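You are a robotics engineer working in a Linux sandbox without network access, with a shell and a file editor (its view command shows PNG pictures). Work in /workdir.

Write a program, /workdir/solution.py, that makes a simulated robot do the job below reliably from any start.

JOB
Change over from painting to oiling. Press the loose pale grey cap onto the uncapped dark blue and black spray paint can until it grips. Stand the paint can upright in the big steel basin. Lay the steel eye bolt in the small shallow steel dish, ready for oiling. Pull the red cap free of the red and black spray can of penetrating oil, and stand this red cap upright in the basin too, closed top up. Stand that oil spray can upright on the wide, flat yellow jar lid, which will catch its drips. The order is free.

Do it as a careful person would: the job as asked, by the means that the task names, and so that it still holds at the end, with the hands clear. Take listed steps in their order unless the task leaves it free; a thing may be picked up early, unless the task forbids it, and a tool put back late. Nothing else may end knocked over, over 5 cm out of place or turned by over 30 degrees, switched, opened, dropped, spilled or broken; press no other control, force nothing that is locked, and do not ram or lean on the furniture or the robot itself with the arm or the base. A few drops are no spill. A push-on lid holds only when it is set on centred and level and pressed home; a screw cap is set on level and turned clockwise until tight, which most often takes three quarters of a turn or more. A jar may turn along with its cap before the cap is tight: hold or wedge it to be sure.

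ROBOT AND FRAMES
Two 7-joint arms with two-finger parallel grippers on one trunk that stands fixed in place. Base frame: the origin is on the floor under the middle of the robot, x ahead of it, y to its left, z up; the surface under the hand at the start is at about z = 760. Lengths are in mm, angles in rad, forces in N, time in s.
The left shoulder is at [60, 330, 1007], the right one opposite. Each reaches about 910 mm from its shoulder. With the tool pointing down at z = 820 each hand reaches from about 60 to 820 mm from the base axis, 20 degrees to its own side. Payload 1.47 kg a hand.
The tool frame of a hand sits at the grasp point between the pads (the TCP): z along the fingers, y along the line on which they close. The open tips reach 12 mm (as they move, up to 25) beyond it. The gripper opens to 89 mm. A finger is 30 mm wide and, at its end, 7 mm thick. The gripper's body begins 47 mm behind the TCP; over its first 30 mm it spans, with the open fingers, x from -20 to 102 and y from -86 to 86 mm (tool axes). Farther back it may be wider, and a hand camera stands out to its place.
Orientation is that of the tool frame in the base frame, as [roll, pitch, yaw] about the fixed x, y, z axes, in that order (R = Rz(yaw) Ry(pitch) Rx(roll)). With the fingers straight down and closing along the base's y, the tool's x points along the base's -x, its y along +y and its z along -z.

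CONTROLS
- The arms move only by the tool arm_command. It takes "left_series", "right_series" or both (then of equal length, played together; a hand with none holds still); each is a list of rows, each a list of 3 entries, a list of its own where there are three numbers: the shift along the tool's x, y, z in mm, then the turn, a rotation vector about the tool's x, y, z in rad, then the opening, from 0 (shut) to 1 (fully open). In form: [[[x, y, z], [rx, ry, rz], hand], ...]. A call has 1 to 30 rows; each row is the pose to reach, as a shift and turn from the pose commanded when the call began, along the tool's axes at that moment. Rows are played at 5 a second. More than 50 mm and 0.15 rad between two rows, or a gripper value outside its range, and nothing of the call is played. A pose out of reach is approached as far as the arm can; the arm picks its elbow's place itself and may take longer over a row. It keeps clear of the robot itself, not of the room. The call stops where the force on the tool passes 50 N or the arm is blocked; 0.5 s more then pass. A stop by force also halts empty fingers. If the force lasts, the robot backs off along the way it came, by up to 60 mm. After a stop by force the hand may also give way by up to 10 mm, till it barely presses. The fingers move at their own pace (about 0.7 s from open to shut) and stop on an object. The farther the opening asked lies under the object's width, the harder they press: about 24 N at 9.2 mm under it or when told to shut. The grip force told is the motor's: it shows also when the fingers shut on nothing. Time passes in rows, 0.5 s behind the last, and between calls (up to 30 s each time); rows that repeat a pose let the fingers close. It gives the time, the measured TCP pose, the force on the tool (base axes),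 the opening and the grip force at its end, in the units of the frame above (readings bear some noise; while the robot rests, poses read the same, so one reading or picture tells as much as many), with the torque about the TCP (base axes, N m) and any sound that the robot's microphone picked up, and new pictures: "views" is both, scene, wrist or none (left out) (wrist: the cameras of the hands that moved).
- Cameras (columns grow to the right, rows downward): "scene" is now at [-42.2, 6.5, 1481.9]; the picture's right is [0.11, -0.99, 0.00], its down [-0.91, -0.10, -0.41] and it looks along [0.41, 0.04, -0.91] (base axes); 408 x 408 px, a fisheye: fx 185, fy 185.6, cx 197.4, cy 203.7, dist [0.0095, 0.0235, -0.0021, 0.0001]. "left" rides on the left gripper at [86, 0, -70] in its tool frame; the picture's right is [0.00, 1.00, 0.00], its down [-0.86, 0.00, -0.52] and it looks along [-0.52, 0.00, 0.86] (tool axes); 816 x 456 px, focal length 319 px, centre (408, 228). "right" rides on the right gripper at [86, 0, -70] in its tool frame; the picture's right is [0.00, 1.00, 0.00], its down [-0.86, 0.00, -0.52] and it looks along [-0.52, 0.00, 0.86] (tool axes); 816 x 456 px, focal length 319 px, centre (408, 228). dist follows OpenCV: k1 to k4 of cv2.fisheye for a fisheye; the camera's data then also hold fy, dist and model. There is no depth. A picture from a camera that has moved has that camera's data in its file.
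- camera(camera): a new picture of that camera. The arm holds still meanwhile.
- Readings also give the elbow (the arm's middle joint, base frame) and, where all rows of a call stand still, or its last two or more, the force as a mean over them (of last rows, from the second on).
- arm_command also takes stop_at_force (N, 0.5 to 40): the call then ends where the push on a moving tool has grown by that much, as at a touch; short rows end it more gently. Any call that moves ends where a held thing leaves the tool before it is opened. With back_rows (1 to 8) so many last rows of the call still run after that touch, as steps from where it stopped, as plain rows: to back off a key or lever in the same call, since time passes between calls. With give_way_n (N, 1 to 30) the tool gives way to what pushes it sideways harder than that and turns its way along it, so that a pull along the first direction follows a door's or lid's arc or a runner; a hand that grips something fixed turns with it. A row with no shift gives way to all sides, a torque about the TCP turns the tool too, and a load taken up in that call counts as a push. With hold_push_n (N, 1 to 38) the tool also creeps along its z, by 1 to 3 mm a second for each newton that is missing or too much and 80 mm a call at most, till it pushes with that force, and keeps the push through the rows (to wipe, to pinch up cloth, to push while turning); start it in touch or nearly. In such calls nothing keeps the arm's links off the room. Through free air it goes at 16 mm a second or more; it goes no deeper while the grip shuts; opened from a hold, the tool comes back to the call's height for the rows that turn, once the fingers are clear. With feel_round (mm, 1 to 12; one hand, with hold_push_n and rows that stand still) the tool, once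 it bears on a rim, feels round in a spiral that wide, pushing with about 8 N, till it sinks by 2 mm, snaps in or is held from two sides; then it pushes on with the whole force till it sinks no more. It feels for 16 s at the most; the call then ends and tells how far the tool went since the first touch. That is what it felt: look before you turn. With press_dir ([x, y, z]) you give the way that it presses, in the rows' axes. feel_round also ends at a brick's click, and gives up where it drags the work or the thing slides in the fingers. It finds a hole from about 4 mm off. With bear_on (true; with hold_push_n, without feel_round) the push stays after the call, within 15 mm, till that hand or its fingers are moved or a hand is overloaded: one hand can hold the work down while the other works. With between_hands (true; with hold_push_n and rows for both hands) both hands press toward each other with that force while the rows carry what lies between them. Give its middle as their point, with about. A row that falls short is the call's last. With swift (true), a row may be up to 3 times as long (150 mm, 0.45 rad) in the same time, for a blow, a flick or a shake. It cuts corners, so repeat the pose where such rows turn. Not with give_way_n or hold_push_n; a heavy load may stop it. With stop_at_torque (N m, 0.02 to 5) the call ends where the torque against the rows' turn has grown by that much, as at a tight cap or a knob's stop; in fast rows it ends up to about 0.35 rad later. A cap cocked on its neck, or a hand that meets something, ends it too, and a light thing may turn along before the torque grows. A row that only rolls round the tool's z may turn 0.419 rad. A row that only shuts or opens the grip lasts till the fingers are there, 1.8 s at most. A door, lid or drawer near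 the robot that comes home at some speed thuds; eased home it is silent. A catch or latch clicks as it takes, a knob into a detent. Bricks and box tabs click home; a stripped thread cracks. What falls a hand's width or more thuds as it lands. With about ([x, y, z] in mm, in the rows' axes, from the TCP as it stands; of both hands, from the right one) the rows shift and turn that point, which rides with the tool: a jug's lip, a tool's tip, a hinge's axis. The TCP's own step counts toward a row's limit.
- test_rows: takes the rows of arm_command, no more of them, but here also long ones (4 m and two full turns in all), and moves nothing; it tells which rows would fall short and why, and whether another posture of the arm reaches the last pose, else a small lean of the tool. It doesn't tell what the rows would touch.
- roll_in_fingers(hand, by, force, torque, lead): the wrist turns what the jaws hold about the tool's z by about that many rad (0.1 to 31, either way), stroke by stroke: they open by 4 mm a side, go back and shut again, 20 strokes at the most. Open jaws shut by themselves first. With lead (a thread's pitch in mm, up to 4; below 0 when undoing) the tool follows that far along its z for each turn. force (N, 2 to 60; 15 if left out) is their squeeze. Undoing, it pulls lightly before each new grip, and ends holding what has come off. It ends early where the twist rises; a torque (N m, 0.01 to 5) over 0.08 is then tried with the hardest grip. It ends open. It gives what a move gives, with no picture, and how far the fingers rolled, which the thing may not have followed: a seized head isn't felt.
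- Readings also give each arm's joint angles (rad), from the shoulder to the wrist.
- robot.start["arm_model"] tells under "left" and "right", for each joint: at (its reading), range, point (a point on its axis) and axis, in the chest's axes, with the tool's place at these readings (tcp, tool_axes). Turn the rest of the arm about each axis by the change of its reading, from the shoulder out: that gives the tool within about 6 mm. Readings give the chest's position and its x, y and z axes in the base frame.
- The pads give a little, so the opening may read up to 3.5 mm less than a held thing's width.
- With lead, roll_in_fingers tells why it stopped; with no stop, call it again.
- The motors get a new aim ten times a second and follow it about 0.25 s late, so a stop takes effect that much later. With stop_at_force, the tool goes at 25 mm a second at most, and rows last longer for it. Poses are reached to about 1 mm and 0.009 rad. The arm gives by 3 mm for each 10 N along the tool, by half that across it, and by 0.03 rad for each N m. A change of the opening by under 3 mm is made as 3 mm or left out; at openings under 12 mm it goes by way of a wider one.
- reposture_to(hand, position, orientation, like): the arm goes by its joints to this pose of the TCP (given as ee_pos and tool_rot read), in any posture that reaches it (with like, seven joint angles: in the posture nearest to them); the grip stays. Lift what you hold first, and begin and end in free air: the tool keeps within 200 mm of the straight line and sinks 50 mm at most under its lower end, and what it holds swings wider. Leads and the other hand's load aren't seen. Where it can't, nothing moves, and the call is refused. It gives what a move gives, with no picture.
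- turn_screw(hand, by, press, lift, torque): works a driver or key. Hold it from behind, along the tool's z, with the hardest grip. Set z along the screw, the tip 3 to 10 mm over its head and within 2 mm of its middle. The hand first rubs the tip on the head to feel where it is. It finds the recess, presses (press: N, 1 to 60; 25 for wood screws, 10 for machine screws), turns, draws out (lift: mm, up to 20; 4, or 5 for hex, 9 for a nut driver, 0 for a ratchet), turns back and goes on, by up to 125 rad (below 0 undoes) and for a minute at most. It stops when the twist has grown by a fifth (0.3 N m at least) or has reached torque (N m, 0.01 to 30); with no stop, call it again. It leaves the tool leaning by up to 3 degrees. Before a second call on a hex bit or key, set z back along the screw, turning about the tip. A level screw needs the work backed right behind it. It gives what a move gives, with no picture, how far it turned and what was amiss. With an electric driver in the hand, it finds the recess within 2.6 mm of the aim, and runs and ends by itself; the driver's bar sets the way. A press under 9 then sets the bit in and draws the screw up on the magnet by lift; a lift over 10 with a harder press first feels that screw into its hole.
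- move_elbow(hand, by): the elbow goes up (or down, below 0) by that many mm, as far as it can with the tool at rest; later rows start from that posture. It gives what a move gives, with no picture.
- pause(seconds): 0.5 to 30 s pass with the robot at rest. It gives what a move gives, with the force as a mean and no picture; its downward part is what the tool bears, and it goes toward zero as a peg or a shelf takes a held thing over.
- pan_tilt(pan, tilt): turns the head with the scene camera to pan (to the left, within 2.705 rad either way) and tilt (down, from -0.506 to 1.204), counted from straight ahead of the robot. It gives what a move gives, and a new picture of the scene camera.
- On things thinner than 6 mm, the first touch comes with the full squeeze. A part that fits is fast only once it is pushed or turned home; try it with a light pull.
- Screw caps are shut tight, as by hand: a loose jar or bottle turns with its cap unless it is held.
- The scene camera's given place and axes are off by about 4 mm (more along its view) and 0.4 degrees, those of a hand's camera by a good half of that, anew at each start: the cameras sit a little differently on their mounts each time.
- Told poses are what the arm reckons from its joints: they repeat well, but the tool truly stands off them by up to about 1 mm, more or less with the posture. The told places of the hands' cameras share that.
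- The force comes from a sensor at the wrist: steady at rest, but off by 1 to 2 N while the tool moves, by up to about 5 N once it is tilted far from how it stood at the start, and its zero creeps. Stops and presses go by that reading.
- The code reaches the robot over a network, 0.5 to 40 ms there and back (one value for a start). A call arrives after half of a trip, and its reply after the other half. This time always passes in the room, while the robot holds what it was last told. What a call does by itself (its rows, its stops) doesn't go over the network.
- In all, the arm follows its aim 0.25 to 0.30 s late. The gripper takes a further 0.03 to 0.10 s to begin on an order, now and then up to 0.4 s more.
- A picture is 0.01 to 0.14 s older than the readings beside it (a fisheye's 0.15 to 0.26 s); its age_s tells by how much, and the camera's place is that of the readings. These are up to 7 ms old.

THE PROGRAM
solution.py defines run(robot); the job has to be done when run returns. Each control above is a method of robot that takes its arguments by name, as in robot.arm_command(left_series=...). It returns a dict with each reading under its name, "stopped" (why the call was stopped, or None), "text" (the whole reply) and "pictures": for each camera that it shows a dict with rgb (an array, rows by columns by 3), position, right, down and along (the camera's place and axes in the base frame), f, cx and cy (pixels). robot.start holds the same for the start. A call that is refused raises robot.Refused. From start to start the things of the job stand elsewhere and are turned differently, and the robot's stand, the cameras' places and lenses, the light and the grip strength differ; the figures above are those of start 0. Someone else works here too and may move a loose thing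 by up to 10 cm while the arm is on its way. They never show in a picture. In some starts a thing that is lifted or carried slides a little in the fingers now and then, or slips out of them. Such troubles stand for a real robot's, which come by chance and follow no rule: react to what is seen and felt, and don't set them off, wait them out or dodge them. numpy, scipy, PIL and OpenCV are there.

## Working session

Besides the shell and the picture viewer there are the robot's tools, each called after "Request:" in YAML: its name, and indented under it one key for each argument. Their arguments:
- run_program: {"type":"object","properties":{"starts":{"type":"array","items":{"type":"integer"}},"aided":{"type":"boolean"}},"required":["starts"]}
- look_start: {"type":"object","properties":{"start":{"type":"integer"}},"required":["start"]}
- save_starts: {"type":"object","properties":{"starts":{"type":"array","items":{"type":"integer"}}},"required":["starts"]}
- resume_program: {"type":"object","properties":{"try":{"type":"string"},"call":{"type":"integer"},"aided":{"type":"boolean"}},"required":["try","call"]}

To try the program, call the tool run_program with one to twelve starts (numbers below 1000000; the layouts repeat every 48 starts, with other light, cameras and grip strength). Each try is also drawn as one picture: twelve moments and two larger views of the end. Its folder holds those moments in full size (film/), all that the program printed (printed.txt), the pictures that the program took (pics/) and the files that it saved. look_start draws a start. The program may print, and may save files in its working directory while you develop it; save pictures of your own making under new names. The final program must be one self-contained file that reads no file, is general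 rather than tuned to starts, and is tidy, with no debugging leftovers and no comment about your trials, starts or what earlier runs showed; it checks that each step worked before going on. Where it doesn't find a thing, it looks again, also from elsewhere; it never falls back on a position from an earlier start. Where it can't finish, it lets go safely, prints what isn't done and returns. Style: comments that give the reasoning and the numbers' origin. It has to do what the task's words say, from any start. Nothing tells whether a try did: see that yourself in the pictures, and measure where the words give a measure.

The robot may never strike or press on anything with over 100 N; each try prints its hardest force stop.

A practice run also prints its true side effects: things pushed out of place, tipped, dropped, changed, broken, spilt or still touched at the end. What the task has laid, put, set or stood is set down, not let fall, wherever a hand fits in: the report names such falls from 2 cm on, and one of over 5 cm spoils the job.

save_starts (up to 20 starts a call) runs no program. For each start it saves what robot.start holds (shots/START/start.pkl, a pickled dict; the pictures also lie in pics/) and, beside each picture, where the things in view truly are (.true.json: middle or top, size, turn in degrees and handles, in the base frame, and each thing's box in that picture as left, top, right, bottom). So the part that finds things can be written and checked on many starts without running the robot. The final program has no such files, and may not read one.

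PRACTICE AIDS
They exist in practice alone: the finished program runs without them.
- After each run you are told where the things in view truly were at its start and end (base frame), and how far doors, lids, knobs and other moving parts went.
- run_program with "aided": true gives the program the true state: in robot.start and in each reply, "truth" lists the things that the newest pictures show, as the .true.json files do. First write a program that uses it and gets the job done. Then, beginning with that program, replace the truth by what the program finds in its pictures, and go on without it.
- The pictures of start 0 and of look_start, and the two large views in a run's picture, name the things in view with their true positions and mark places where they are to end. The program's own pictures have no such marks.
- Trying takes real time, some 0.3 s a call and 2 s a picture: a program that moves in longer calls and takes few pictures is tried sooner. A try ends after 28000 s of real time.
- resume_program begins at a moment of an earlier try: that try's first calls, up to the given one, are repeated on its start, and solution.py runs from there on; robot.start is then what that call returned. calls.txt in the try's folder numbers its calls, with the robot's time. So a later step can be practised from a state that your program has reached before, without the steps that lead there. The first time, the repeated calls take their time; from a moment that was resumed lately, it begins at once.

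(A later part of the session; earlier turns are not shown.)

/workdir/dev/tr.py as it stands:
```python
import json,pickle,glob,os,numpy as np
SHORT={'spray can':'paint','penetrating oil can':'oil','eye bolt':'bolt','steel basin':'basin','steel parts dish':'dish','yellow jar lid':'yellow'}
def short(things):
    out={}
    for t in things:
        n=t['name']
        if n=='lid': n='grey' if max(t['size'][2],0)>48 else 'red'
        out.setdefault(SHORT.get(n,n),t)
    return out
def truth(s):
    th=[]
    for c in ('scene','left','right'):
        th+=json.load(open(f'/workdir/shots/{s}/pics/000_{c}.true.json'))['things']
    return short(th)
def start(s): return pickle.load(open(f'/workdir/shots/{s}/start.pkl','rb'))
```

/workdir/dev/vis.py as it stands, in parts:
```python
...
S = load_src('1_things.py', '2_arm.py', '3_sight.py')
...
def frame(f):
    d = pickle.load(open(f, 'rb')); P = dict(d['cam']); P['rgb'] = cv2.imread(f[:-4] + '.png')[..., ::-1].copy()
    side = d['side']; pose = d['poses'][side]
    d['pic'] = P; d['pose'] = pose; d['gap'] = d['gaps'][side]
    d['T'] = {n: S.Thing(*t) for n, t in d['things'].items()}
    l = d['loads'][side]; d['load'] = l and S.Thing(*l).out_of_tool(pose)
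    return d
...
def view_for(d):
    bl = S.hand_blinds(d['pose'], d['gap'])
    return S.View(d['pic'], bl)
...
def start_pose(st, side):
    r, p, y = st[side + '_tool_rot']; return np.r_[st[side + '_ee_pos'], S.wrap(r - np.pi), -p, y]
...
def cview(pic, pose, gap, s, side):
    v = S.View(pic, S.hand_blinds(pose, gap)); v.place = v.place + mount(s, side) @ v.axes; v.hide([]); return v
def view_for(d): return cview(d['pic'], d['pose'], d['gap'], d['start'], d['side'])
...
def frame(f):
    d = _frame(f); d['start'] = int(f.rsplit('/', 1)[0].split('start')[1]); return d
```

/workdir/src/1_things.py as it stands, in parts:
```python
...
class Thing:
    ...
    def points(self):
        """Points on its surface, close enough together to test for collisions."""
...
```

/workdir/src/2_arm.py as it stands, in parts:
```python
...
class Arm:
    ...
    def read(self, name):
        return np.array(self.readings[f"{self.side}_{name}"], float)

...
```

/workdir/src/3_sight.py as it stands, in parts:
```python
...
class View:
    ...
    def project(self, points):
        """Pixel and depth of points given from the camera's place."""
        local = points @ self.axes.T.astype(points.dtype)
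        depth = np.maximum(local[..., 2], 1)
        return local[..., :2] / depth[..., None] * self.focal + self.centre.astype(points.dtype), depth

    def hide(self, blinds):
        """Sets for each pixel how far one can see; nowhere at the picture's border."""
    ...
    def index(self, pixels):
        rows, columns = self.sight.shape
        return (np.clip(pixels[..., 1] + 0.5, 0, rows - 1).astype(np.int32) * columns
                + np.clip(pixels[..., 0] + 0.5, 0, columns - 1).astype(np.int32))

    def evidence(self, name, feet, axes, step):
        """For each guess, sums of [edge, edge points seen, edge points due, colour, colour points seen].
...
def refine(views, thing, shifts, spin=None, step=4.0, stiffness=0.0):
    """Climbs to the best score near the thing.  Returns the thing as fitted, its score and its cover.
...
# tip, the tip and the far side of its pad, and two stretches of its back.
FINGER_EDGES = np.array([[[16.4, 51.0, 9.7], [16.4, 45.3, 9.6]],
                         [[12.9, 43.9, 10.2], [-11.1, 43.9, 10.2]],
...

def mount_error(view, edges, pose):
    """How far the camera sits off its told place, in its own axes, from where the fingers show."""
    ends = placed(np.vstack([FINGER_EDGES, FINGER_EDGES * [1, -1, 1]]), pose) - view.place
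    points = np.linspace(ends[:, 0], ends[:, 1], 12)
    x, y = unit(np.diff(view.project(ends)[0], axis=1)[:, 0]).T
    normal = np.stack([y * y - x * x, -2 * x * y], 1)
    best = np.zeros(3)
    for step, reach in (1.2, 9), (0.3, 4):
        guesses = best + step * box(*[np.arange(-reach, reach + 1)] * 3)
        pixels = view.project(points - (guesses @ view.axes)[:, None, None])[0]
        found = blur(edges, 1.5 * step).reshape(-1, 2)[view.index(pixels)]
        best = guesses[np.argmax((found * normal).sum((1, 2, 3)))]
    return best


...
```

```bash
cd /workdir && cat src/5_job.py; cat dev/truth_scene.py dev/log.py dev/build_aided.sh
```

```text
# ---------------------------------------------------------------------------
# The job
# ---------------------------------------------------------------------------

SEAT = 147.5  # height of the grey cap's rim on the paint can
BASIN_SPREAD = 42.0  # cap and can stand this far off the middle: 18 apart, 10 from the wall
TOUCH = 4.0  # N; the force reads up to 2 N off while the hand moves
TRIES = 5  # failures of one part of the job before it is given up


class Changed(Trouble):
    """Something is not where the plan had it; this is no failure, the plan is made anew."""


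class Job:
    def __init__(self, robot):
        readings = dict(robot.start)
        self.left, self.right = self.arms = [Arm(robot, side, readings) for side in ("left", "right")]
        self.scene = Scene(robot, self.arms)
        self.things = self.scene.things
        self.cap_grips = False

    # -- moving about and looking ------------------------------------------

    def others(self, *names):
        return [thing for name, thing in self.things.items() if name not in names]

    def travel(self, arm, pose):
        """Takes an empty hand up over everything, across, and down to the pose."""
        self.park(self.right if arm is self.left else self.left)
        arm.move(raised(arm, arm.pose), raised(arm, pose), pose)

    def park(self, arm):
        if not arm.parked:
            arm.opening = FULL_OPENING
            high = raised(arm, arm.pose)
            arm.move(high, raised(arm, np.r_[high[:2], arm.home[2:5], high[5]]))
            arm.reposture(arm.home)
            arm.parked = True

    def look(self, arm, need=()):
        """Takes a picture; the plan is void if a thing has moved or a needed one is not seen."""
        before = dict(self.things)
        seen = self.scene.look(arm)
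        for name in need:
            if name not in seen:
                self.scene.forget(name)
                raise Trouble(f"the {name} is not where it was")
        for name, old in before.items():
            new = self.things.get(name)
            if new is None or new.kind != old.kind or np.linalg.norm(new.middle - old.middle) > 20:
                raise Changed(f"the {name} has moved")

    def survey(self):
        for arm in self.arms:
            self.travel(arm, np.array([500, arm.sign * 220, BENCH + 380, 0, 35 * DEG, 0]))
            self.scene.look(arm)
        self.search()

    def search(self):
        for side, x, y, lean in ((0, 620, 150, 40), (1, 620, -150, 40), (0, 400, 100, 15), (1, 400, -100, 15)):
            if not self.scene.missing():
                return
            arm = self.arms[side]
            self.travel(arm, np.array([x, y, BENCH + 340, 0, lean * DEG, 0]))
            self.scene.look(arm)

    # -- taking, carrying and setting down ---------------------------------

    def inland(self, points):
        """How far inside the area that the job's things span; there the bench is sure to be bare."""
        sides = ConvexHull(self.scene.ground).equations
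        return -(points[..., :2] @ sides[:, :2].T + sides[:, 2]).max(-1)

    def free_spots(self, name):
        """Bare places for a thing, the best first."""
        grid = box(np.arange(250, 800, 30), np.arange(-300, 400, 30), [BENCH])
        grid = grid[self.inland(grid) > 45]
        space = clearance(grid[:, None], self.others(name)) - SHAPES[name].radius
        costs = apart(grid, [540, 30]) / 100 + ROOM_COST * np.maximum(0, 50 - space)
        return [Spot(grid[i], 0, costs[i]) for i in np.argsort(costs) if space[i] > GOOD_ROOM]

    def approach(self, arm, name, grasp_for):
        """Brings the open hand round the thing, correcting the grasp by looks from ever closer."""
        arm.opening = FULL_OPENING
        off = backed(grasp_for(self.things[name]), STAND_OFF)
        high = raised(arm, off)
        self.travel(arm, high)
        if high[2] - off[2] > 50:  # see that nothing has come into the way before going down
            self.look(arm)
        for distance in STAND_OFF, CLOSE_BY:
            arm.move(backed(grasp_for(self.things[name]), distance))
            self.look(arm, need=[name])
        thing = self.things[name]
        grasp = grasp_for(thing)
        if grasp_rooms(arm, grasp[None], grasp_opening(thing), self.others(name))[0] < LEAST_ROOM / 2:
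            raise Trouble(f"there is no room for the hand at the {name}")
        arm.opening = grasp_opening(thing)
        arm.move(backed(grasp, CLOSE_BY - 8), within=1.2)
        if name == "eye bolt":  # the bench itself gives the height
            arm.feel(shifted(grasp, 8 * UP), TOUCH, 5.0) or arm.feel(shifted(grasp, -5 * UP), TOUCH / 2)
            arrived = arm.pose[2] < grasp[2] + 2.5
            arm.move(shifted(arm.pose, 1.0 * UP))
        else:
            arrived = not arm.feel(grasp, TOUCH, 5.0)
        if not arrived:
            arm.move(backed(grasp, STAND_OFF))
            raise Trouble(f"the fingers met something on their way round the {name}")

    def close_on(self, arm, name):
        width = held_width(self.things[name])
        arm.set_opening(width - FULL_SQUEEZE)
        if not width - 4.5 < arm.gap < width + 3:
            self.release(arm, self.things[name])
            self.scene.forget(name)
            raise Trouble(f"the fingers missed the {name}")

    def take(self, name, goal):
        """Picks the thing up with a grasp that also suits the goal.  Returns the arm."""
        pick = best_pick(self.arms, self.things[name], goal(), self.others(name))
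        if pick is None:
            raise OutOfReach(f"no hand can take the {name} to its place")
        arm = pick.arm
        self.approach(arm, name, lambda thing: unwound(arm, grasps(thing)[pick.group][pick.index]))
        empty = arm.read("contact_force")[2]
        self.close_on(arm, name)
        arm.load = self.scene.lift(name, arm)
        arm.move(shifted(arm.pose, CARRY_MARGIN * UP))
        # A can weighs 3 to 4 N and a cap next to nothing: this shows whether the cap holds.
        if arm.load.kind.startswith("capped") and empty - arm.read("contact_force")[2] < 1.4:
            self.cap_grips &= name != "paint can"
            self.scene.part(name, arm)
            raise Trouble(f"the {CAP_OF[name]} came off by itself")
        return arm

    def bring(self, arm, goal, target=None, short=0.0):
        """Carries the load to just over its goal, looking on the way.  Returns the final pose.

        With short, the hand stops that far before the goal, where its load does not hide it.
        """
        for _ in range(12):
            end, cost = best_placement(arm, arm.load, goal(), self.others(), arm.pose)
            if not np.isfinite(cost):
                raise OutOfReach(f"there is no place for the {arm.load.kind}")
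            stop = shifted(end, -short * level(end[5]))
            stop[2] += max(0, lift_needed(placed(arm.points(), end), self.others(), CARRY_MARGIN))
            if apart(arm.pose, stop) < 15 and abs(arm.pose[3:] - stop[3:]).max() < 0.15 \
                    and (target is None or target in self.scene.seen):
                return end
            path = carry_path(arm, stop, self.others(), self.inland)
            leg = np.cumsum(apart(path[1:], path[:-1])) < 200  # look again after this much way
            arm.move(*path[np.r_[True, leg]])
            self.scene.look(arm)
            if target and target not in self.things:
                raise Trouble(f"the {target} is not where it was")
        raise Trouble(f"the place for the {arm.load.kind} could not be made out")

    def lower(self, arm, end):
        """Goes over the end pose and down until the load touches.  Returns how far above it that was."""
        over = np.r_[end[:2], arm.pose[2], end[3:]]
        arm.move(over, within=1.0)
        arm.feel(shifted(end, min(CARRY_MARGIN, over[2] - end[2]) * UP), TOUCH, 5.0) \
            or arm.feel(shifted(end, -15 * UP), TOUCH / 2)
        return arm.pose[2] - end[2]

    def release(self, arm, thing):
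        arm.load = None
        arm.set_opening(grasp_opening(thing))
        arm.move(backed(arm.pose, STAND_OFF))

    def set_down(self, arm, goal, target=None):
        """Carries the load to its goal and lets go once it is seen and felt to stand there."""
        for _ in range(3):
            end = self.bring(arm, goal, target)
            over = np.r_[end[:2], arm.pose[2], end[3:]]
            place = target and self.things[target].foot
            above = self.lower(arm, end)
            self.scene.look(arm)
            stayed = not target or (target in self.things and apart(self.things[target].foot, place) < 8)
            if stayed and -8 < above < 12:
                thing = arm.load.out_of_tool(np.r_[arm.pose[:2], end[2], arm.pose[3:]])
                name = self.scene.put(thing)
                self.release(arm, thing)
                return self.look(arm, need=[name])
            arm.move(over)
        raise Trouble(f"the {arm.load.kind} did not come to rest as it should")

    def transfer(self, name, goal, target=None):
        self.set_down(self.take(name, goal), goal, target)

    def bring_nearer(self, name):
        """Moves a thing to the middle of the bench, where both hands can get at it."""
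        spots = [spot for spot in self.free_spots(name) if apart(spot.foot, self.things[name].foot) > 50]
        self.transfer(name, lambda: spots[:8])

    # -- the parts of the job ----------------------------------------------

    def basin_spots(self, name):
        basin = self.things["basin"]
        floor = basin.at(basin.shape.floor)
        feet = floor + BASIN_SPREAD * level(np.arange(12) * 30 * DEG)
        if name == "paint can" and self.in_basin("red cap"):
            return [Spot(floor + BASIN_SPREAD * level(bearing(floor - self.things["red cap"].foot)))]
        # The cap takes the side away from the paint can, which then has the shorter way in.
        rival = self.things.get("paint can" if name == "red cap" else "red cap", basin)
        return [Spot(foot, 0, -apart(foot, rival.foot) / 40) for foot in feet]

    def uncap_oil_can(self):
        can = self.things["oil can"]
        plan = plan_uncapping(self.left, self.right, can, self.others("oil can"))
        if plan is None:
            return self.make_room_for_uncapping()
        left, right = self.arms
        heading = plan.hold[5]
        off = backed(plan.hold, STAND_OFF + 25)
        high = np.r_[off[:2], left.home[2], off[3:]]
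        self.park(right)
        self.park(left)
        left.reposture(high, wrist_up=True)
        try:
            self.look(left)
            for distance in STAND_OFF + 25, CLOSE_BY + 5:
                left.move(backed(hold_pose(self.things["oil can"], heading), distance))
                self.look(left, need=["oil can"])
            hold = hold_pose(self.things["oil can"], heading)
            left.move(backed(hold, CLOSE_BY - 5), hold)
            left.set_opening(held_width(can) - FULL_SQUEEZE)
            if left.gap < held_width(can) - 4.5:
                raise Trouble("the fingers missed the oil can")
            self.pull_cap(plan.pull)
        finally:
            if abs(left.pose[2] - off[2]) < 40:
                left.set_opening(FULL_OPENING)
            left.move(np.r_[off[:2], max(off[2], left.pose[2]), off[3:]], high)
            left.reposture(left.home)
            left.parked = True
        self.set_down(right, lambda: self.basin_spots("red cap"), "basin")

    def pull_cap(self, pull):
        left, right = self.arms
        off = backed(pull, STAND_OFF)
        right.move(raised(right, off), off)
        try:
            self.look(right)
            can = self.things["oil can"]
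            pull[:3] = can.at(can.shape.grip)
            # The holding fingers have centred the can between them.
            across = rotation(left.pose)[:, 1]
            pull[:3] += across * (across @ (left.measured()[:3] - pull[:3]))
            right.move(backed(pull, CLOSE_BY - 8), within=1.2)
            if right.feel(pull, TOUCH, 5.0):
                raise Trouble("the fingers met something on their way round the red cap")
            right.set_opening(held_width(can) - FULL_SQUEEZE)
            outcome = right.play(between([pull, shifted(pull, 14 * UP)], 2.0))
            strain = abs(right.read("contact_force")[2])
            if outcome.stopped or strain > 5 or right.gap < held_width(can) - 4.5:
                raise Trouble("the red cap did not come free")
        except Trouble:
            right.set_opening(FULL_OPENING)
            right.move(off)
            raise
        right.load = self.scene.lift("oil can", right, pull)
        self.scene.part("oil can", right)
        right.move(shifted(pull, PULL * UP))

    def make_room_for_uncapping(self):
        for spot in self.free_spots("oil can")[:25]:
            moved = Thing("capped oil can", spot.foot)
            if plan_uncapping(self.left, self.right, moved, self.others("oil can")) \
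                    and apart(spot.foot, self.things["oil can"].foot) > 20:
                return self.transfer("oil can", lambda: [spot])
        raise Trouble("there is no room to hold the oil can from the side")

    def cap_paint_can(self):
        def seat():
            return [Spot(self.things["paint can"].at(SEAT))]

        try:
            arm = self.take("grey cap", seat)
        except OutOfReach:
            return self.bring_nearer("paint can")
        end = self.bring(arm, seat, "paint can", short=70)
        above = self.lower(arm, end)
        if above < -6:
            arm.move(shifted(end, 50 * UP))
            self.scene.forget("paint can")
            raise Trouble("the cap did not meet the paint can")
        touch = arm.pose
        outcome = arm.play(between([touch, shifted(touch, -24 * UP)], 1.5), stop_at_force=17)
        print("   press", above, arm.read("contact_force"), arm.measured()[:3] - touch[:3], "snap" in outcome.text, arm.read("grip_force"))
        self.cap_grips = "snap" in outcome.text
        self.things["paint can"] = Thing("capped paint can", self.things["paint can"].foot)
        self.release(arm, arm.load)
        self.look(arm, need=["paint can"])

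    def stand_in_basin(self, name):
        try:
            self.transfer(name, lambda: self.basin_spots(name), "basin")
        except OutOfReach:
            if any(arm.load for arm in self.arms):
                raise
            self.bring_nearer(name)

    def stand_on_lid(self):
        lid = lambda: [Spot(self.things["yellow lid"].at(SHAPES["yellow lid"].floor))]
        self.transfer("oil can", lid, "yellow lid")

    def lay_in_dish(self):
        floor = lambda: [Spot(self.things["dish"].at(SHAPES["dish"].floor + BOLT_RADIUS))]
        self.transfer("eye bolt", floor, "dish")

    # -- what is done ------------------------------------------------------

    def within(self, name, vessel, distance):
        thing, vessel = self.things.get(name), self.things.get(vessel)
        return bool(thing and vessel) and apart(thing.middle, vessel.foot) < distance

    def in_basin(self, name):
        return self.within(name, "basin", 54) and self.things[name].upright

    def kind(self, name):
        return self.things[name].kind if name in self.things else None

    def parts(self):
        """The parts of the job in the order they are done: (words, done, things needed, action)."""
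        return [
            ("pull the red cap off the oil can", "red cap" in self.things,
             ["oil can", "basin"], self.uncap_oil_can),
            ("stand the red cap in the basin", self.in_basin("red cap"),
             ["red cap", "basin"], lambda: self.stand_in_basin("red cap")),
            ("stand the oil can on the yellow lid",
             self.kind("oil can") == "oil can" and self.within("oil can", "yellow lid", 18),
             ["oil can", "red cap", "yellow lid"], self.stand_on_lid),
            ("press the grey cap onto the paint can", self.kind("paint can") == "capped paint can",
             ["grey cap", "paint can"], self.cap_paint_can),
            ("stand the paint can in the basin", self.in_basin("paint can"),
             ["paint can", "basin"] + ["capped"] * (self.kind("paint can") != "capped paint can"), lambda: self.stand_in_basin("paint can")),
            ("lay the eye bolt in the dish", self.within("eye bolt", "dish", 45),
             ["eye bolt", "dish"], self.lay_in_dish),
        ]

    def recover(self, trouble):
        """Leaves both hands empty and clear."""
        for arm in self.arms:
            if isinstance(trouble, Dropped) and arm.opening < FULL_OPENING and not arm.load:
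                arm.set_opening(FULL_OPENING)
                arm.call("pause", seconds=2)
            if arm.load:
                spots = self.free_spots(arm.load.kind)[:10]
                self.set_down(arm, lambda: spots)

    def work(self):
        failures = Counter()
        for arm in self.arms:
            self.park(arm)
        self.survey()
        for _ in range(40):
            if self.scene.missing():
                self.survey()
            todo = [(words, action) for words, done, needed, action in self.parts()
                    if not done and failures[words] < TRIES and all(name in self.things for name in needed)]
            if not todo:
                break
            words, action = min(todo, key=lambda part: failures[part[0]])
            print(f"Next: {words}")
            try:
                action()
            except Trouble as trouble:
                print(f"  {trouble}")
                failures[words] += not isinstance(trouble, Changed)
                self.recover(trouble)
        self.survey()
        for arm in self.arms:
            self.park(arm)
        return [words for words, done, _, _ in self.parts() if not done]


class OutOfReach(Trouble):
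    """No grasp or place was found."""


def run(robot):
    undone = Job(robot).work()
    print("Not done: " + "; ".join(undone) if undone else "The job is done.")
import pickle, time
np.set_printoptions(precision=1, suppress=True, linewidth=160)
NAMES = {'spray can': 'paint can', 'penetrating oil can': 'oil can', 'eye bolt': 'eye bolt', 'steel basin': 'basin', 'steel parts dish': 'dish', 'yellow jar lid': 'yellow lid'}
def true_things(truth):
    out = {}
    for t in truth or []:
        n = NAMES.get(t['name'])
        if t['name'] == 'lid': n = 'grey cap' if abs(min(t['size']) - 51) < 2.5 else 'red cap'
        if n: out[n] = t
    return out

class Scene:
    def __init__(self, robot, arms):
        self.robot, self.arms = robot, arms
        self.things = {}; self.seen = set(); self.ground = []; self.n = 0; self.raw = {}; self.held = set()
        self.take_in(robot.start)
        self.ground = [p[:2] for t in self.things.values() for p in t.points()] + [[500,-50]]
    def take_in(self, reply):
        T = true_things(reply.get('truth')); self.raw.update(T); self.seen = set()
        held = {a.load.kind.replace('capped ', '') for a in self.arms if a.load}
        for a in self.arms:
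            if a.load and a.load.kind.startswith('capped'): held.add(CAP_OF[a.load.kind[7:]])
        for n, t in T.items():
            c = np.array(t['centre'], float)
            if n in held:
                for a in self.arms:
                    if a.load and a.load.kind.replace('capped ', '') == n:
                        ref = a.load.at(26.5) if n == 'eye bolt' else a.load.at(SHAPES[n].length / 2)
                        d = (c - a.measured()[:3]) @ rotation(a.measured()) - ref
                        if abs(d).max() > 2.5 or (t.get('tilt', 0) > 1): print('      in hand', n, 'off by', d, 'tilt', t.get('tilt'))
                        if abs(d).max() > 1.5: a.load.foot += d
                continue
            if n == 'eye bolt':
                ax = level(t['yaw'] * DEG); th = Thing(n, c - 26.5 * ax, ax)
            else:
                if t.get('tilt', 0) > 10: print('TILTED', n, t); raise SystemExit
                th = Thing(n, c - UP * SHAPES[n].length / 2)
            if n in self.things and apart(self.things[n].foot, th.foot) > 15: print('      MOVED', n, self.things[n].foot, th.foot, 't', self.arms[0].readings['time_s'], [a.pose[:3] for a in self.arms])
            self.things[n] = th; self.seen.add(n)
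        for can, cap in CAP_OF.items():
            if can in self.things and cap in self.things and self.things[cap].foot[2] > 860 and apart(self.things[can].foot, self.things[cap].foot) < 15:
                self.things[can] = Thing('capped ' + can, self.things[can].foot); del self.things[cap]
            elif can in self.things and cap not in self.things and cap not in held and cap in self.raw and self.raw[cap]['centre'][2] > 880 and can not in held:
                self.things[can] = Thing('capped ' + can, self.things[can].foot)
    def look(self, arm):
        reply = arm.call('camera', camera=arm.side); self.take_in(reply); self.n += 1
        P = dict(reply['pictures'][arm.side]); rgb = P.pop('rgb')
        cv2.imwrite(f'v{self.n:03d}.png', rgb[..., ::-1])
        pickle.dump({'cam': P, 'side': arm.side, 'truth': true_things(reply.get('truth')), 'raw': dict(self.raw),
                     'poses': {a.side: a.measured() for a in self.arms}, 'gaps': {a.side: a.gap for a in self.arms},
                     'joints': {a.side: a.read('joint angles') for a in self.arms},
                     'loads': {a.side: a.load and (a.load.kind, a.load.foot, a.load.axis) for a in self.arms},
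                     'things': {n: (t.kind, t.foot, t.axis) for n, t in self.things.items()}}, open(f'v{self.n:03d}.pkl', 'wb'))
        if 0: print('      look', self.n, arm.side, 't', arm.readings['time_s'], arm.pose[:3], arm.pose[3:] / DEG, 'q', arm.read('joint angles'), 'gap', arm.gap, arm.read('grip_force'))
        return self.seen
    def missing(self):
        need = ['paint can', 'oil can', 'eye bolt', 'basin', 'dish', 'yellow lid'] + [cap for can, cap in CAP_OF.items() if can in self.things and self.things[can].kind == can]
        return [n for n in need if n not in self.things]
    def forget(self, name): self.things.pop(name, None)
    def lift(self, name, arm, pose=None): return self.things.pop(name).into_tool(arm.measured() if pose is None else pose)
    def put(self, thing):
        name = thing.kind.replace('capped ', ''); self.things[name] = thing; return name
    def part(self, name, arm):
        can = arm.load; cap = CAP_OF[name]
        foot = can.out_of_tool(arm.pose).foot; foot[2] = BENCH
        self.things[name] = Thing(name, foot)
        arm.load = Thing(cap, can.at(can.shape.length - SHAPES[cap].length), can.axis)


import re as _re, sys as _sys
np.set_printoptions(precision=1, suppress=True, linewidth=200)
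_log = open('log.txt', 'w'); _call = Arm.call; _n = [0]
def _logged(self, control, **a):
    r = _call(self, control, **a); _n[0] += 1
    f = _sys._getframe(1); chain = []
    while f and len(chain) < 5: chain.append(f.f_code.co_name); f = f.f_back
    rows = a.get(self.side + '_series', [])
    heard = _re.findall(r'heard: [a-z, ]*', r.get('text', ''))
    m = self.measured()
    print(_n[0], f"t{self.readings['time_s']}", self.side[0], control[:6], len(rows), '<'.join(c for c in chain if c not in ('play',)), m[:3], (m[3:] / DEG).round(), 'F', self.read('contact_force'), 'gap', self.gap, self.read('grip_force'),
          self.load.kind if self.load else '-', heard or '', (r['stopped'] or '')[:90], file=_log, flush=True)
    return r
Arm.call = _logged


cd /workdir && cat src/1_things.py src/2_arm.py dev/log.py dev/truth_scene.py src/4_plan.py src/5_job.py > solution.py
```

```bash
cd /workdir && cat dev/vis.py dev/t6.py dev/t10.py dev/t11.py dev/t12.py dev/fake.py dev/lg.sh dev/mont.py; ls runs
```

```text
import sys, glob, pickle, time, numpy as np, cv2
def load_src(*names):
    import types
    m = types.ModuleType('S'); exec(compile(''.join(open('/workdir/src/' + n).read() for n in names), 'S', 'exec'), m.__dict__); return m
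S = load_src('1_things.py', '2_arm.py', '3_sight.py')
np.set_printoptions(precision=2, suppress=True, linewidth=170)
def frame(f):
    d = pickle.load(open(f, 'rb')); P = dict(d['cam']); P['rgb'] = cv2.imread(f[:-4] + '.png')[..., ::-1].copy()
    side = d['side']; pose = d['poses'][side]
    d['pic'] = P; d['pose'] = pose; d['gap'] = d['gaps'][side]
    d['T'] = {n: S.Thing(*t) for n, t in d['things'].items()}
    l = d['loads'][side]; d['load'] = l and S.Thing(*l).out_of_tool(pose)
    return d
def draw(view, im, th, col=(0, 255, 0)):
    parts = [('eye', th.foot, S.UP), ('shank', th.foot, th.axis)] if th.kind == 'eye bolt' else [(th.kind, th.foot, th.axis)]
    for k, foot, ax in parts:
        L = S.LOOKS[k]; a, b = S.square_to(ax)
        for r, h, sl in L.rings:
            t = np.linspace(0, 6.283, 40)[:, None]; p, z = view.project(foot + h * ax + r * (np.cos(t) * a + np.sin(t) * b) - view.place)
            for q in p[z > 5]: cv2.circle(im, tuple(int(v) for v in q.round()), 0, col, 1)
        if k == 'shank':
            p, z = view.project(foot + np.array([[18], [69]]) * ax - view.place); cv2.line(im, tuple(map(int, p[0])), tuple(map(int, p[1])), col)
def view_for(d):
    bl = S.hand_blinds(d['pose'], d['gap'])
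    return S.View(d['pic'], bl)
def occl(d, name):
    o = [t.points() for n, t in d['T'].items() if n != name and n not in ('basin', 'dish', 'yellow lid', 'eye bolt')]
    if d['load'] and name != 'LOAD': o.append(d['load'].points())
    other = 'left' if d['side'] == 'right' else 'right'
    o.append(S.placed(S.hand_points(d['gaps'][other]), d['poses'][other]))
    return o
FILES = sorted(glob.glob('/workdir/runs/01[0-9]_*/v*.pkl'))
def cal(f, d):
    from calib import corrected
    C = pickle.load(open('/workdir/dev/C.pkl', 'rb')); k = (f.rsplit('/', 1)[0], d['side'])
    if k in C: d['pic'] = corrected(d['pic'], C[k])
    return d
from tr import start as _start
_ME = {}
def start_pose(st, side):
    r, p, y = st[side + '_tool_rot']; return np.r_[st[side + '_ee_pos'], S.wrap(r - np.pi), -p, y]
def mount(s, side):
    if (s, side) not in _ME:
        st = _start(s); v = S.View(st['pictures'][side], []); _ME[s, side] = S.mount_error(v, v.edges[0], start_pose(st, side))
    return _ME[s, side]
def cview(pic, pose, gap, s, side):
    v = S.View(pic, S.hand_blinds(pose, gap)); v.place = v.place + mount(s, side) @ v.axes; v.hide([]); return v
def view_for(d): return cview(d['pic'], d['pose'], d['gap'], d['start'], d['side'])
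_frame = frame
def frame(f):
    d = _frame(f); d['start'] = int(f.rsplit('/', 1)[0].split('start')[1]); return d
from vis import *
from multiprocessing import Pool
cv2.setNumThreads(1)
def job(f):
    d=frame(f); v=view_for(d); out=[]; rng=np.random.default_rng(0)
    for n,th in d['T'].items():
        if n not in d['truth']: continue
        v.hide(occl(d,n))
        if S.appraise([v],th.kind,th.foot[None],th.axis,1)[1][0]<0.35: continue
        g=S.Thing(th.kind,th.foot+np.r_[rng.uniform(-7,7,2),0],th.axis)
        s=S.refine([v],g,S.FLAT,S.UP if n=='eye bolt' else None)
        out.append((f,n,th.kind,s.thing.foot,s.thing.axis,s.thing.at(th.shape.grip or 0)-th.at(th.shape.grip or 0),s.score,s.cover,np.linalg.norm(th.middle-v.place)))
    return out
if __name__=='__main__':
    t0=time.time()
    R=sum(Pool(2).map(job,FILES),[]); pickle.dump(R,open('/tmp/R.pkl','wb')); print(len(FILES),time.time()-t0)
    for k in sorted({r[2] for r in R}):
        for lo,hi in((0,300),(300,2000)):
            r=[x for x in R if x[2]==k and lo<x[8]<hi and x[7]>0.5]
            if not r: continue
            e=np.array([np.linalg.norm(x[5]) for x in r]); s=np.array([x[6] for x in r])
            print(f'{k:17s} d>{lo:3d} n={len(r):3d} err',np.percentile(e,[50,90,99,100]).round(1),'score',np.percentile(s,[0,2,10,50,90]))
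from vis import *
from multiprocessing import Pool
cv2.setNumThreads(1)
def job(run):
    ds=[frame(run+f'/v00{i}.pkl') for i in(1,2)]; s=ds[0]['start']; st=_st(s); T=ds[1]['T']
    V=[view_for(d) for d in ds]+[cview(st['pictures'][k],start_pose(st,k),89,s,k) for k in('left','right')]
    out=[]; found={}
    for n in('basin','dish','yellow lid','oil can','paint can','grey cap','eye bolt'):
        t0=time.time(); th=T[n]; step=4 if n=='eye bolt' else 8
        for v in V: v.hide([t.points() for k,t in found.items() if 'ca' in k])
        g=S.box(np.arange(150,960,step),np.arange(-500,750,step),[th.foot[2]])
        axes=S.level(np.arange(36)*10*S.DEG) if n=='eye bolt' else S.UP[None]
        a=S.hunt(V,th.kind,g,axes,step); t=time.time()-t0
        far=np.all([S.apart(g,o.foot)>o.shape.radius+th.shape.radius-5 for o in list(found.values())+[th]],0)
        b=S.hunt(V,th.kind,g[far],axes,step); found[n]=th
        out.append((n,np.linalg.norm(a.thing.middle-th.middle),a.score,b.score,t,b.thing.foot[:2]-T['basin'].foot[:2]+[520,-280]))
    return out
from tr import start as _st
if __name__=='__main__':
    runs=sorted(glob.glob('/workdir/runs/01[0-9]_*'))[::2]; R=Pool(2).map(job,runs)
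    for i in range(7):
        r=[x[i] for x in R]; print(r[0][0],'t',round(r[0][4],1)); print('  err',np.array([x[1] for x in r]).round(1)); print('  sc ',np.array([x[2] for x in r])); print('  fp ',np.array([x[3] for x in r]),max(r,key=lambda x:x[3])[5].round())
from vis import *
R=pickle.load(open('/tmp/R.pkl','rb'))
E=[]
for r in R:
    if r[8]<300 and r[7]>0.6 and np.linalg.norm(r[5])<7:
        d=pickle.load(open(r[0],'rb')); pose=d['poses'][d['side']]; h=pose[5]
        E.append((d['side']=='left',r[5]@S.level(h),r[5]@S.level(h+np.pi/2),r[5][0],r[5][1]))
E=np.array(E,float)
for s in(0,1): print(s,E[E[:,0]==s].mean(0)[1:],E[E[:,0]==s].std(0)[1:])
bad=sorted([r for r in R if r[7]>0.5],key=lambda r:-np.linalg.norm(r[5]))[:12]; ims=[]
for r in bad:
    d=frame(r[0]); v=view_for(d); im=d['pic']['rgb'][...,::-1].copy()
    draw(v,im,S.Thing(r[2],r[3],r[4]),(255,0,255)); draw(v,im,d['T'][r[1]],(0,255,0))
    c=v.project(d['T'][r[1]].middle-v.place)[0].astype(int); x=np.clip(c[0]-120,0,816-240); y=np.clip(c[1]-120,0,456-240)
    im=cv2.resize(im[y:y+240,x:x+240],None,fx=1.5,fy=1.5); cv2.putText(im,f'{r[0][-14:-4]} {r[2]} {np.linalg.norm(r[5]):.0f} s{r[6]:.2f} c{r[7]:.2f}',(2,12),0,0.4,(0,255,255)); ims.append(im)
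cv2.imwrite('m1.png',np.vstack([np.hstack(ims[i:i+4]) for i in(0,4,8)]))
from vis import *
from calib import H
R=pickle.load(open('/tmp/R.pkl','rb')); A=[];B=[]
for r in R:
    if r[8]<330 and r[7]>0.6 and np.linalg.norm(r[5])<7:
        d=pickle.load(open(r[0],'rb')); pose=d['poses'][d['side']]; ray=r[3]+[0,0,H[r[2]]]-d['cam']['position']
        if abs(ray[:2]).max()>-ray[2]*1.2: continue
        M=(np.eye(3)-np.outer(ray/ray[2],[0,0,1]))[:2]@S.rotation(pose); A.append(M); B.append(r[5][:2])
A=np.vstack(A);B=np.concatenate(B); x=np.linalg.lstsq(A,B)[0]; print(x,B.std(),(B-A@x).std())
"""Kinematic stand-in for quick checks of the planner"""
import sys,time; sys.path.insert(0,'/workdir/dev'); sys.path.insert(0,'/workdir')
import importlib.util, numpy as np, json
from tr import *
spec=importlib.util.spec_from_file_location('sol','/workdir/solution.py'); S=importlib.util.module_from_spec(spec); spec.loader.exec_module(S)
class R:
    class Refused(Exception): pass
    def __init__(s,n):
        s.start=start(n); th=[]
        for c in ('scene','left','right'): th+=json.load(open(f'/workdir/shots/{n}/pics/000_{c}.true.json'))['things']
        if not any(t['name']=='lid' and t['size'][2]==51 for t in th):
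            b=[t for t in th if t['name']=='steel basin'][0]['centre']; th.append({'name':'lid','centre':[b[0]-70,b[1]+230,786],'size':[66,66,51]})
        s.start['truth']=th
if __name__=='__main__':
  for n in map(int,sys.argv[1:]):
    j=S.Job(R(n)); T=j.things; t0=time.time(); D=S.DEG
    def show(name,spots):
        p=S.best_pick(j.arms,T[name],spots,j.others(name))
        if not p: return name+':NONE'
        g=S.unwound(p.arm,S.grasps(T[name])[p.group][p.index])
        return f"{name[:4]}:{p.arm.side[0]} l{g[4]/D:.0f} t{g[3]/D:.0f} h{g[5]/D:.0f} c{p.cost:.1f}"
    out=[]
    p=S.plan_uncapping(j.left,j.right,T['oil can'],j.others('oil can'))
    if p: out.append(f'inplace h{p.hold[5]/D:.0f} p{p.pull[5]/D:.0f} l{p.pull[4]/D:.0f}')
    else:
        for k,sp in enumerate(j.free_spots('oil can')[:25]):
            p=S.plan_uncapping(j.left,j.right,S.Thing('capped oil can',sp.foot),j.others('oil can'))
            if p: out.append(f'spot{k} {sp.foot[:2]} h{p.hold[5]/D:.0f} p{p.pull[5]/D:.0f} '+show('oil can',[sp])); T['oil can']=S.Thing('oil can',sp.foot); break
        else: out.append('NOSPOT')
    T['oil can']=S.Thing('oil can',T['oil can'].foot)
    out.append(show('oil can',[S.Spot(T['yellow lid'].at(16))])); T['oil can']=S.Thing('oil can',T['yellow lid'].at(16))
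    out.append(show('grey cap',[S.Spot(T['paint can'].at(147))])); del T['grey cap']; T['paint can']=S.Thing('capped paint can',T['paint can'].foot)
    out.append(show('paint can',j.basin_spots('paint can')[:3])); del T['paint can']
    out.append(show('eye bolt',[S.Spot(T['dish'].at(7))]))
    print(n,' | '.join(out),f'{time.time()-t0:.1f}s')
#!/bin/bash
# lg.sh rundir from to
awk -v a=$2 -v b=$3 '$1>=a && $1<=b' $1/log.txt | sed -E 's/<work<run//; s/<<module>//; s/ +/ /g; s/\[ /[/g; s/arm_co //; s/stopped in row/STOP/; s/\((left|right) hand\)//; s/the force on the tool changed.*/force/; s/; the commanded.*//' | cut -c1-${4:-190}
import sys, cv2, numpy as np
def montage(files, cols, out, scale=1.0):
    ims=[cv2.imread(f) for f in files]
    ims=[cv2.resize(i,None,fx=scale,fy=scale,interpolation=cv2.INTER_AREA if scale<1 else cv2.INTER_CUBIC) for i in ims]
    h=max(i.shape[0] for i in ims); w=max(i.shape[1] for i in ims)
    rows=(len(ims)+cols-1)//cols
    M=np.zeros((rows*h,cols*w,3),np.uint8)
    for k,(i,f) in enumerate(zip(ims,files)):
        r,c=divmod(k,cols); M[r*h:r*h+i.shape[0],c*w:c*w+i.shape[1]]=i
        cv2.putText(M,'/'.join(f.split('/')[-3:]),(c*w+3,r*h+14),0,0.45,(0,255,255),1)
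    cv2.imwrite(out,M)
if __name__=='__main__':
    montage(sys.argv[4:],int(sys.argv[2]),sys.argv[1],float(sys.argv[3]))
004_start32
005_start0
006_start1
007_start5
008_start24
009_start0
009_start3
010_start1
010_start21
010_start3
010_start6
012_start3
013_start2
014_start12
014_start18
014_start20
014_start32
014_start38
014_start4
014_start40
014_start41
014_start7
014_start8
```

View /workdir/start0/pics/000_scene.png

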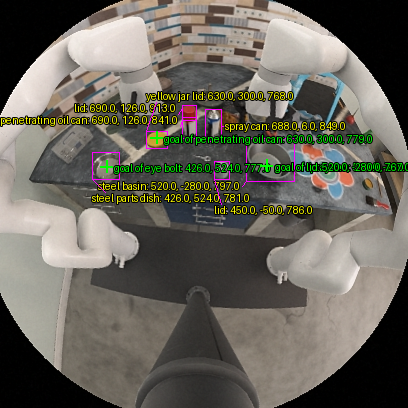

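```bash
cd /workdir && python - <<'E'
import re
s=open('src/3_sight.py').read()
old=s[s.index('FINGER_EDGES = np.array('):s.index('def mount_error')]
new='''FINGER_EDGES = np.array([[[15.0, 51.0, 10.1], [15.0, 45.3, 10.0]],
                         [[11.5, 43.9, 10.6], [-12.5, 43.9, 10.6]],
                         [[-15.0, 43.9, 8.0], [-14.9, 43.9, -24.7]],
                         [[15.0, 51.4, 9.3], [15.0, 51.3, -6.5]],
                         [[15.0, 51.9, -7.6], [15.0, 52.2, -29.0]]])


'''
open('src/3_sight.py','w').write(s.replace(old,new))
E
cd dev && python t6.py && python t12.py && python t10.py
```

```text
659 28.22304058074951
basin             d>  0 n= 30 err [3.  5.3 6.  6. ] score [0.22 0.26 0.29 0.39 0.49]
basin             d>300 n=161 err [ 3.6  6.8 14.3 18.9] score [0.27 0.37 0.45 0.64 0.79]
capped oil can    d>  0 n= 67 err [2.3 4.4 6.8 7.8] score [0.26 0.28 0.31 0.41 0.58]
capped oil can    d>300 n= 49 err [ 3.6  5.2 10.8 11.7] score [0.35 0.37 0.39 0.44 0.5 ]
capped paint can  d>  0 n= 70 err [2.4 4.3 6.1 6.3] score [0.25 0.3  0.38 0.55 0.68]
capped paint can  d>300 n= 37 err [3.  5.  6.6 7. ] score [0.28 0.3  0.31 0.39 0.63]
dish              d>  0 n= 58 err [1.4 3.3 4.8 5.9] score [0.25 0.27 0.31 0.4  0.47]
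dish              d>300 n=115 err [2.5 5.  6.7 7.2] score [0.24 0.35 0.38 0.44 0.52]
eye bolt          d>  0 n= 86 err [1.7 3.4 4.2 4.3] score [0.29 0.29 0.36 0.52 0.6 ]
eye bolt          d>300 n=283 err [ 2.4  4.7  8.6 11.7] score [0.12 0.13 0.23 0.54 0.65]
grey cap          d>  0 n= 39 err [1.9 4.2 7.1 8. ] score [0.37 0.4  0.43 0.57 0.67]
grey cap          d>300 n=122 err [ 2.4  5.   9.  12.6] score [0.33 0.36 0.39 0.5  0.7 ]
oil can           d>  0 n= 46 err [1.4 3.  4.1 4.7] score [0.14 0.17 0.2  0.35 0.41]
oil can           d>300 n= 43 err [2.3 4.1 5.  5.1] score [0.18 0.19 0.23 0.32 0.43]
paint can         d>  0 n= 53 err [ 2.3  6.5 12.4 17.1] score [0.25 0.33 0.36 0.42 0.46]
paint can         d>300 n= 63 err [ 4.1  7.3 17.6 28.9] score [0.11 0.3  0.31 0.37 0.43]
red cap           d>  0 n= 34 err [1.9 3.6 5.1 5.1] score [0.36 0.36 0.39 0.5  0.62]
red cap           d>300 n=146 err [2.5 4.7 6.2 6.7] score [0.21 0.33 0.4  0.52 0.63]
yellow lid        d>  0 n= 45 err [1.6 2.7 3.2 3.3] score [0.46 0.47 0.5  0.55 0.62]
yellow lid        d>300 n=214 err [ 2.3  3.9  7.8 10.9] score [0.35 0.49 0.56 0.63 0.69]
[ 0.07 -0.45 -0.24] 1.650191520000417 1.6259499460047353
basin t 1.0
  err [3.5 3.4 3.4 4.  1.  4.6 3.4 2.2]
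  sc  [0.43 0.54 0.54 0.47 0.66 0.39 0.47 0.59]
  fp  [0.16 0.17 0.17 0.18 0.21 0.21 0.22 0.15] [1122.  696.]
dish t 0.8
  err [3.9 2.2 2.2 2.5 4.6 2.1 3.6 1.8]
  sc  [0.35 0.37 0.37 0.37 0.36 0.38 0.41 0.4 ]
  fp  [0.19 0.15 0.15 0.17 0.15 0.2  0.1  0.18] [928. 624.]
yellow lid t 0.5
  err [2.1 2.5 2.5 2.1 1.6 2.7 4.  1.5]
  sc  [0.51 0.48 0.48 0.4  0.59 0.42 0.48 0.69]
  fp  [0.2  0.12 0.12 0.1  0.09 0.1  0.12 0.21] [ 76. 316.]
oil can t 1.4
  err [2.1 3.2 3.2 1.8 6.3 8.6 2.8 1. ]
  sc  [0.35 0.33 0.33 0.35 0.35 0.31 0.35 0.45]
  fp  [0.24 0.19 0.19 0.27 0.17 0.21 0.16 0.24] [ 882. -525.]
paint can t 1.5
  err [  3.2 471.2 471.2 560.    4.    3.4   3.    3. ]
  sc  [0.27 0.19 0.19 0.27 0.21 0.23 0.26 0.3 ]
  fp  [0.26 0.19 0.19 0.27 0.19 0.2  0.17 0.24] [ 882. -525.]
grey cap t 0.6
  err [1.8 1.6 1.6 2.5 1.6 2.5 1.5 1. ]
  sc  [0.38 0.36 0.36 0.33 0.43 0.36 0.42 0.53]
  fp  [0.2  0.16 0.16 0.17 0.18 0.17 0.11 0.23] [ 98. 172.]
eye bolt t 1.1
  err [  1.9   1.7   1.7   1.4 452.1   3.6   2.4   0.7]
  sc  [0.37 0.35 0.35 0.43 0.33 0.51 0.56 0.65]
  fp  [0.27 0.2  0.2  0.23 0.33 0.32 0.26 0.37] [117. 163.]
```

```bash
cd /workdir/dev && cat > t13.py <<'E'
from vis import *
from tr import start as _st
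runs=sorted(glob.glob('/workdir/runs/01[0-9]_*'))[::2]
rows=[]
for run in [runs[i] for i in (1,3,4)]:
    ds=[frame(run+f'/v00{i}.pkl') for i in(1,2)]; s=ds[0]['start']; st=_st(s); T=ds[1]['T']
    V=[view_for(d) for d in ds]+[cview(st['pictures'][k],start_pose(st,k),89,s,k) for k in('left','right')]
    P=[d['pic']['rgb'] for d in ds]+[st['pictures'][k]['rgb'] for k in('left','right')]
    th=T['paint can']; row=[]
    for v,p in zip(V,P):
        v.hide([T['oil can'].points()])
        r=S.refine([v],th,S.FLAT,None,2); e=v.evidence('paint can',r.thing.foot[None],S.UP,1)[0]
        print(run[-12:],round(float(r.score),2),round(float(r.cover),2),e, e[0]/(e[1]+12), e[3]/max(e[4],1))
        im=p[...,::-1].copy(); c=v.project(th.middle-v.place)[0].astype(int); x=np.clip(c[0]-80,0,816-160); y=np.clip(c[1]-80,0,456-160)
        row.append(cv2.resize(im[y:y+160,x:x+160],None,fx=2,fy=2))
    rows.append(np.hstack(row))
cv2.imwrite('m1.png',np.vstack(rows))
E
python t13.py
```

```text
s/010_start3 0.3 1.0 [131.51 339.96 339.96  11.09  15.  ] 0.37366533 0.7396487
s/010_start3 0.41 1.0 [163.17 304.49 304.49  11.27  15.  ] 0.51554745 0.7516493
s/010_start3 0.31 0.14 [ 21.27  42.16 293.28   0.     0.  ] 0.39265916 0.0
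s/010_start3 0.29 1.0 [109.06 283.75 283.75  11.2   15.  ] 0.3687632 0.7469874
/014_start12 0.42 0.9 [156.85 285.51 317.2   11.23  15.  ] 0.5272129 0.748888
/014_start12 0.35 1.0 [158.85 312.63 312.63   9.29  15.  ] 0.48931926 0.6196119
/014_start12 0.27 0.23 [ 27.67  69.24 298.56   0.     0.  ] 0.34062424 0.0
/014_start12 0.32 1.0 [133.34 288.95 288.95   9.67  15.  ] 0.4430615 0.64445966
/014_start20 0.35 0.87 [129.67 242.98 277.98   8.88  15.  ] 0.50853205 0.59182525
/014_start20 0.4 1.0 [170.45 331.03 331.03  11.32  15.  ] 0.49689713 0.7549407
/014_start20 0.39 0.64 [ 85.87 193.11 300.61  11.35  12.  ] 0.41865823 0.946011
/014_start20 0.42 0.93 [145.77 285.13 305.75  11.49  14.  ] 0.490591 0.82105285
```

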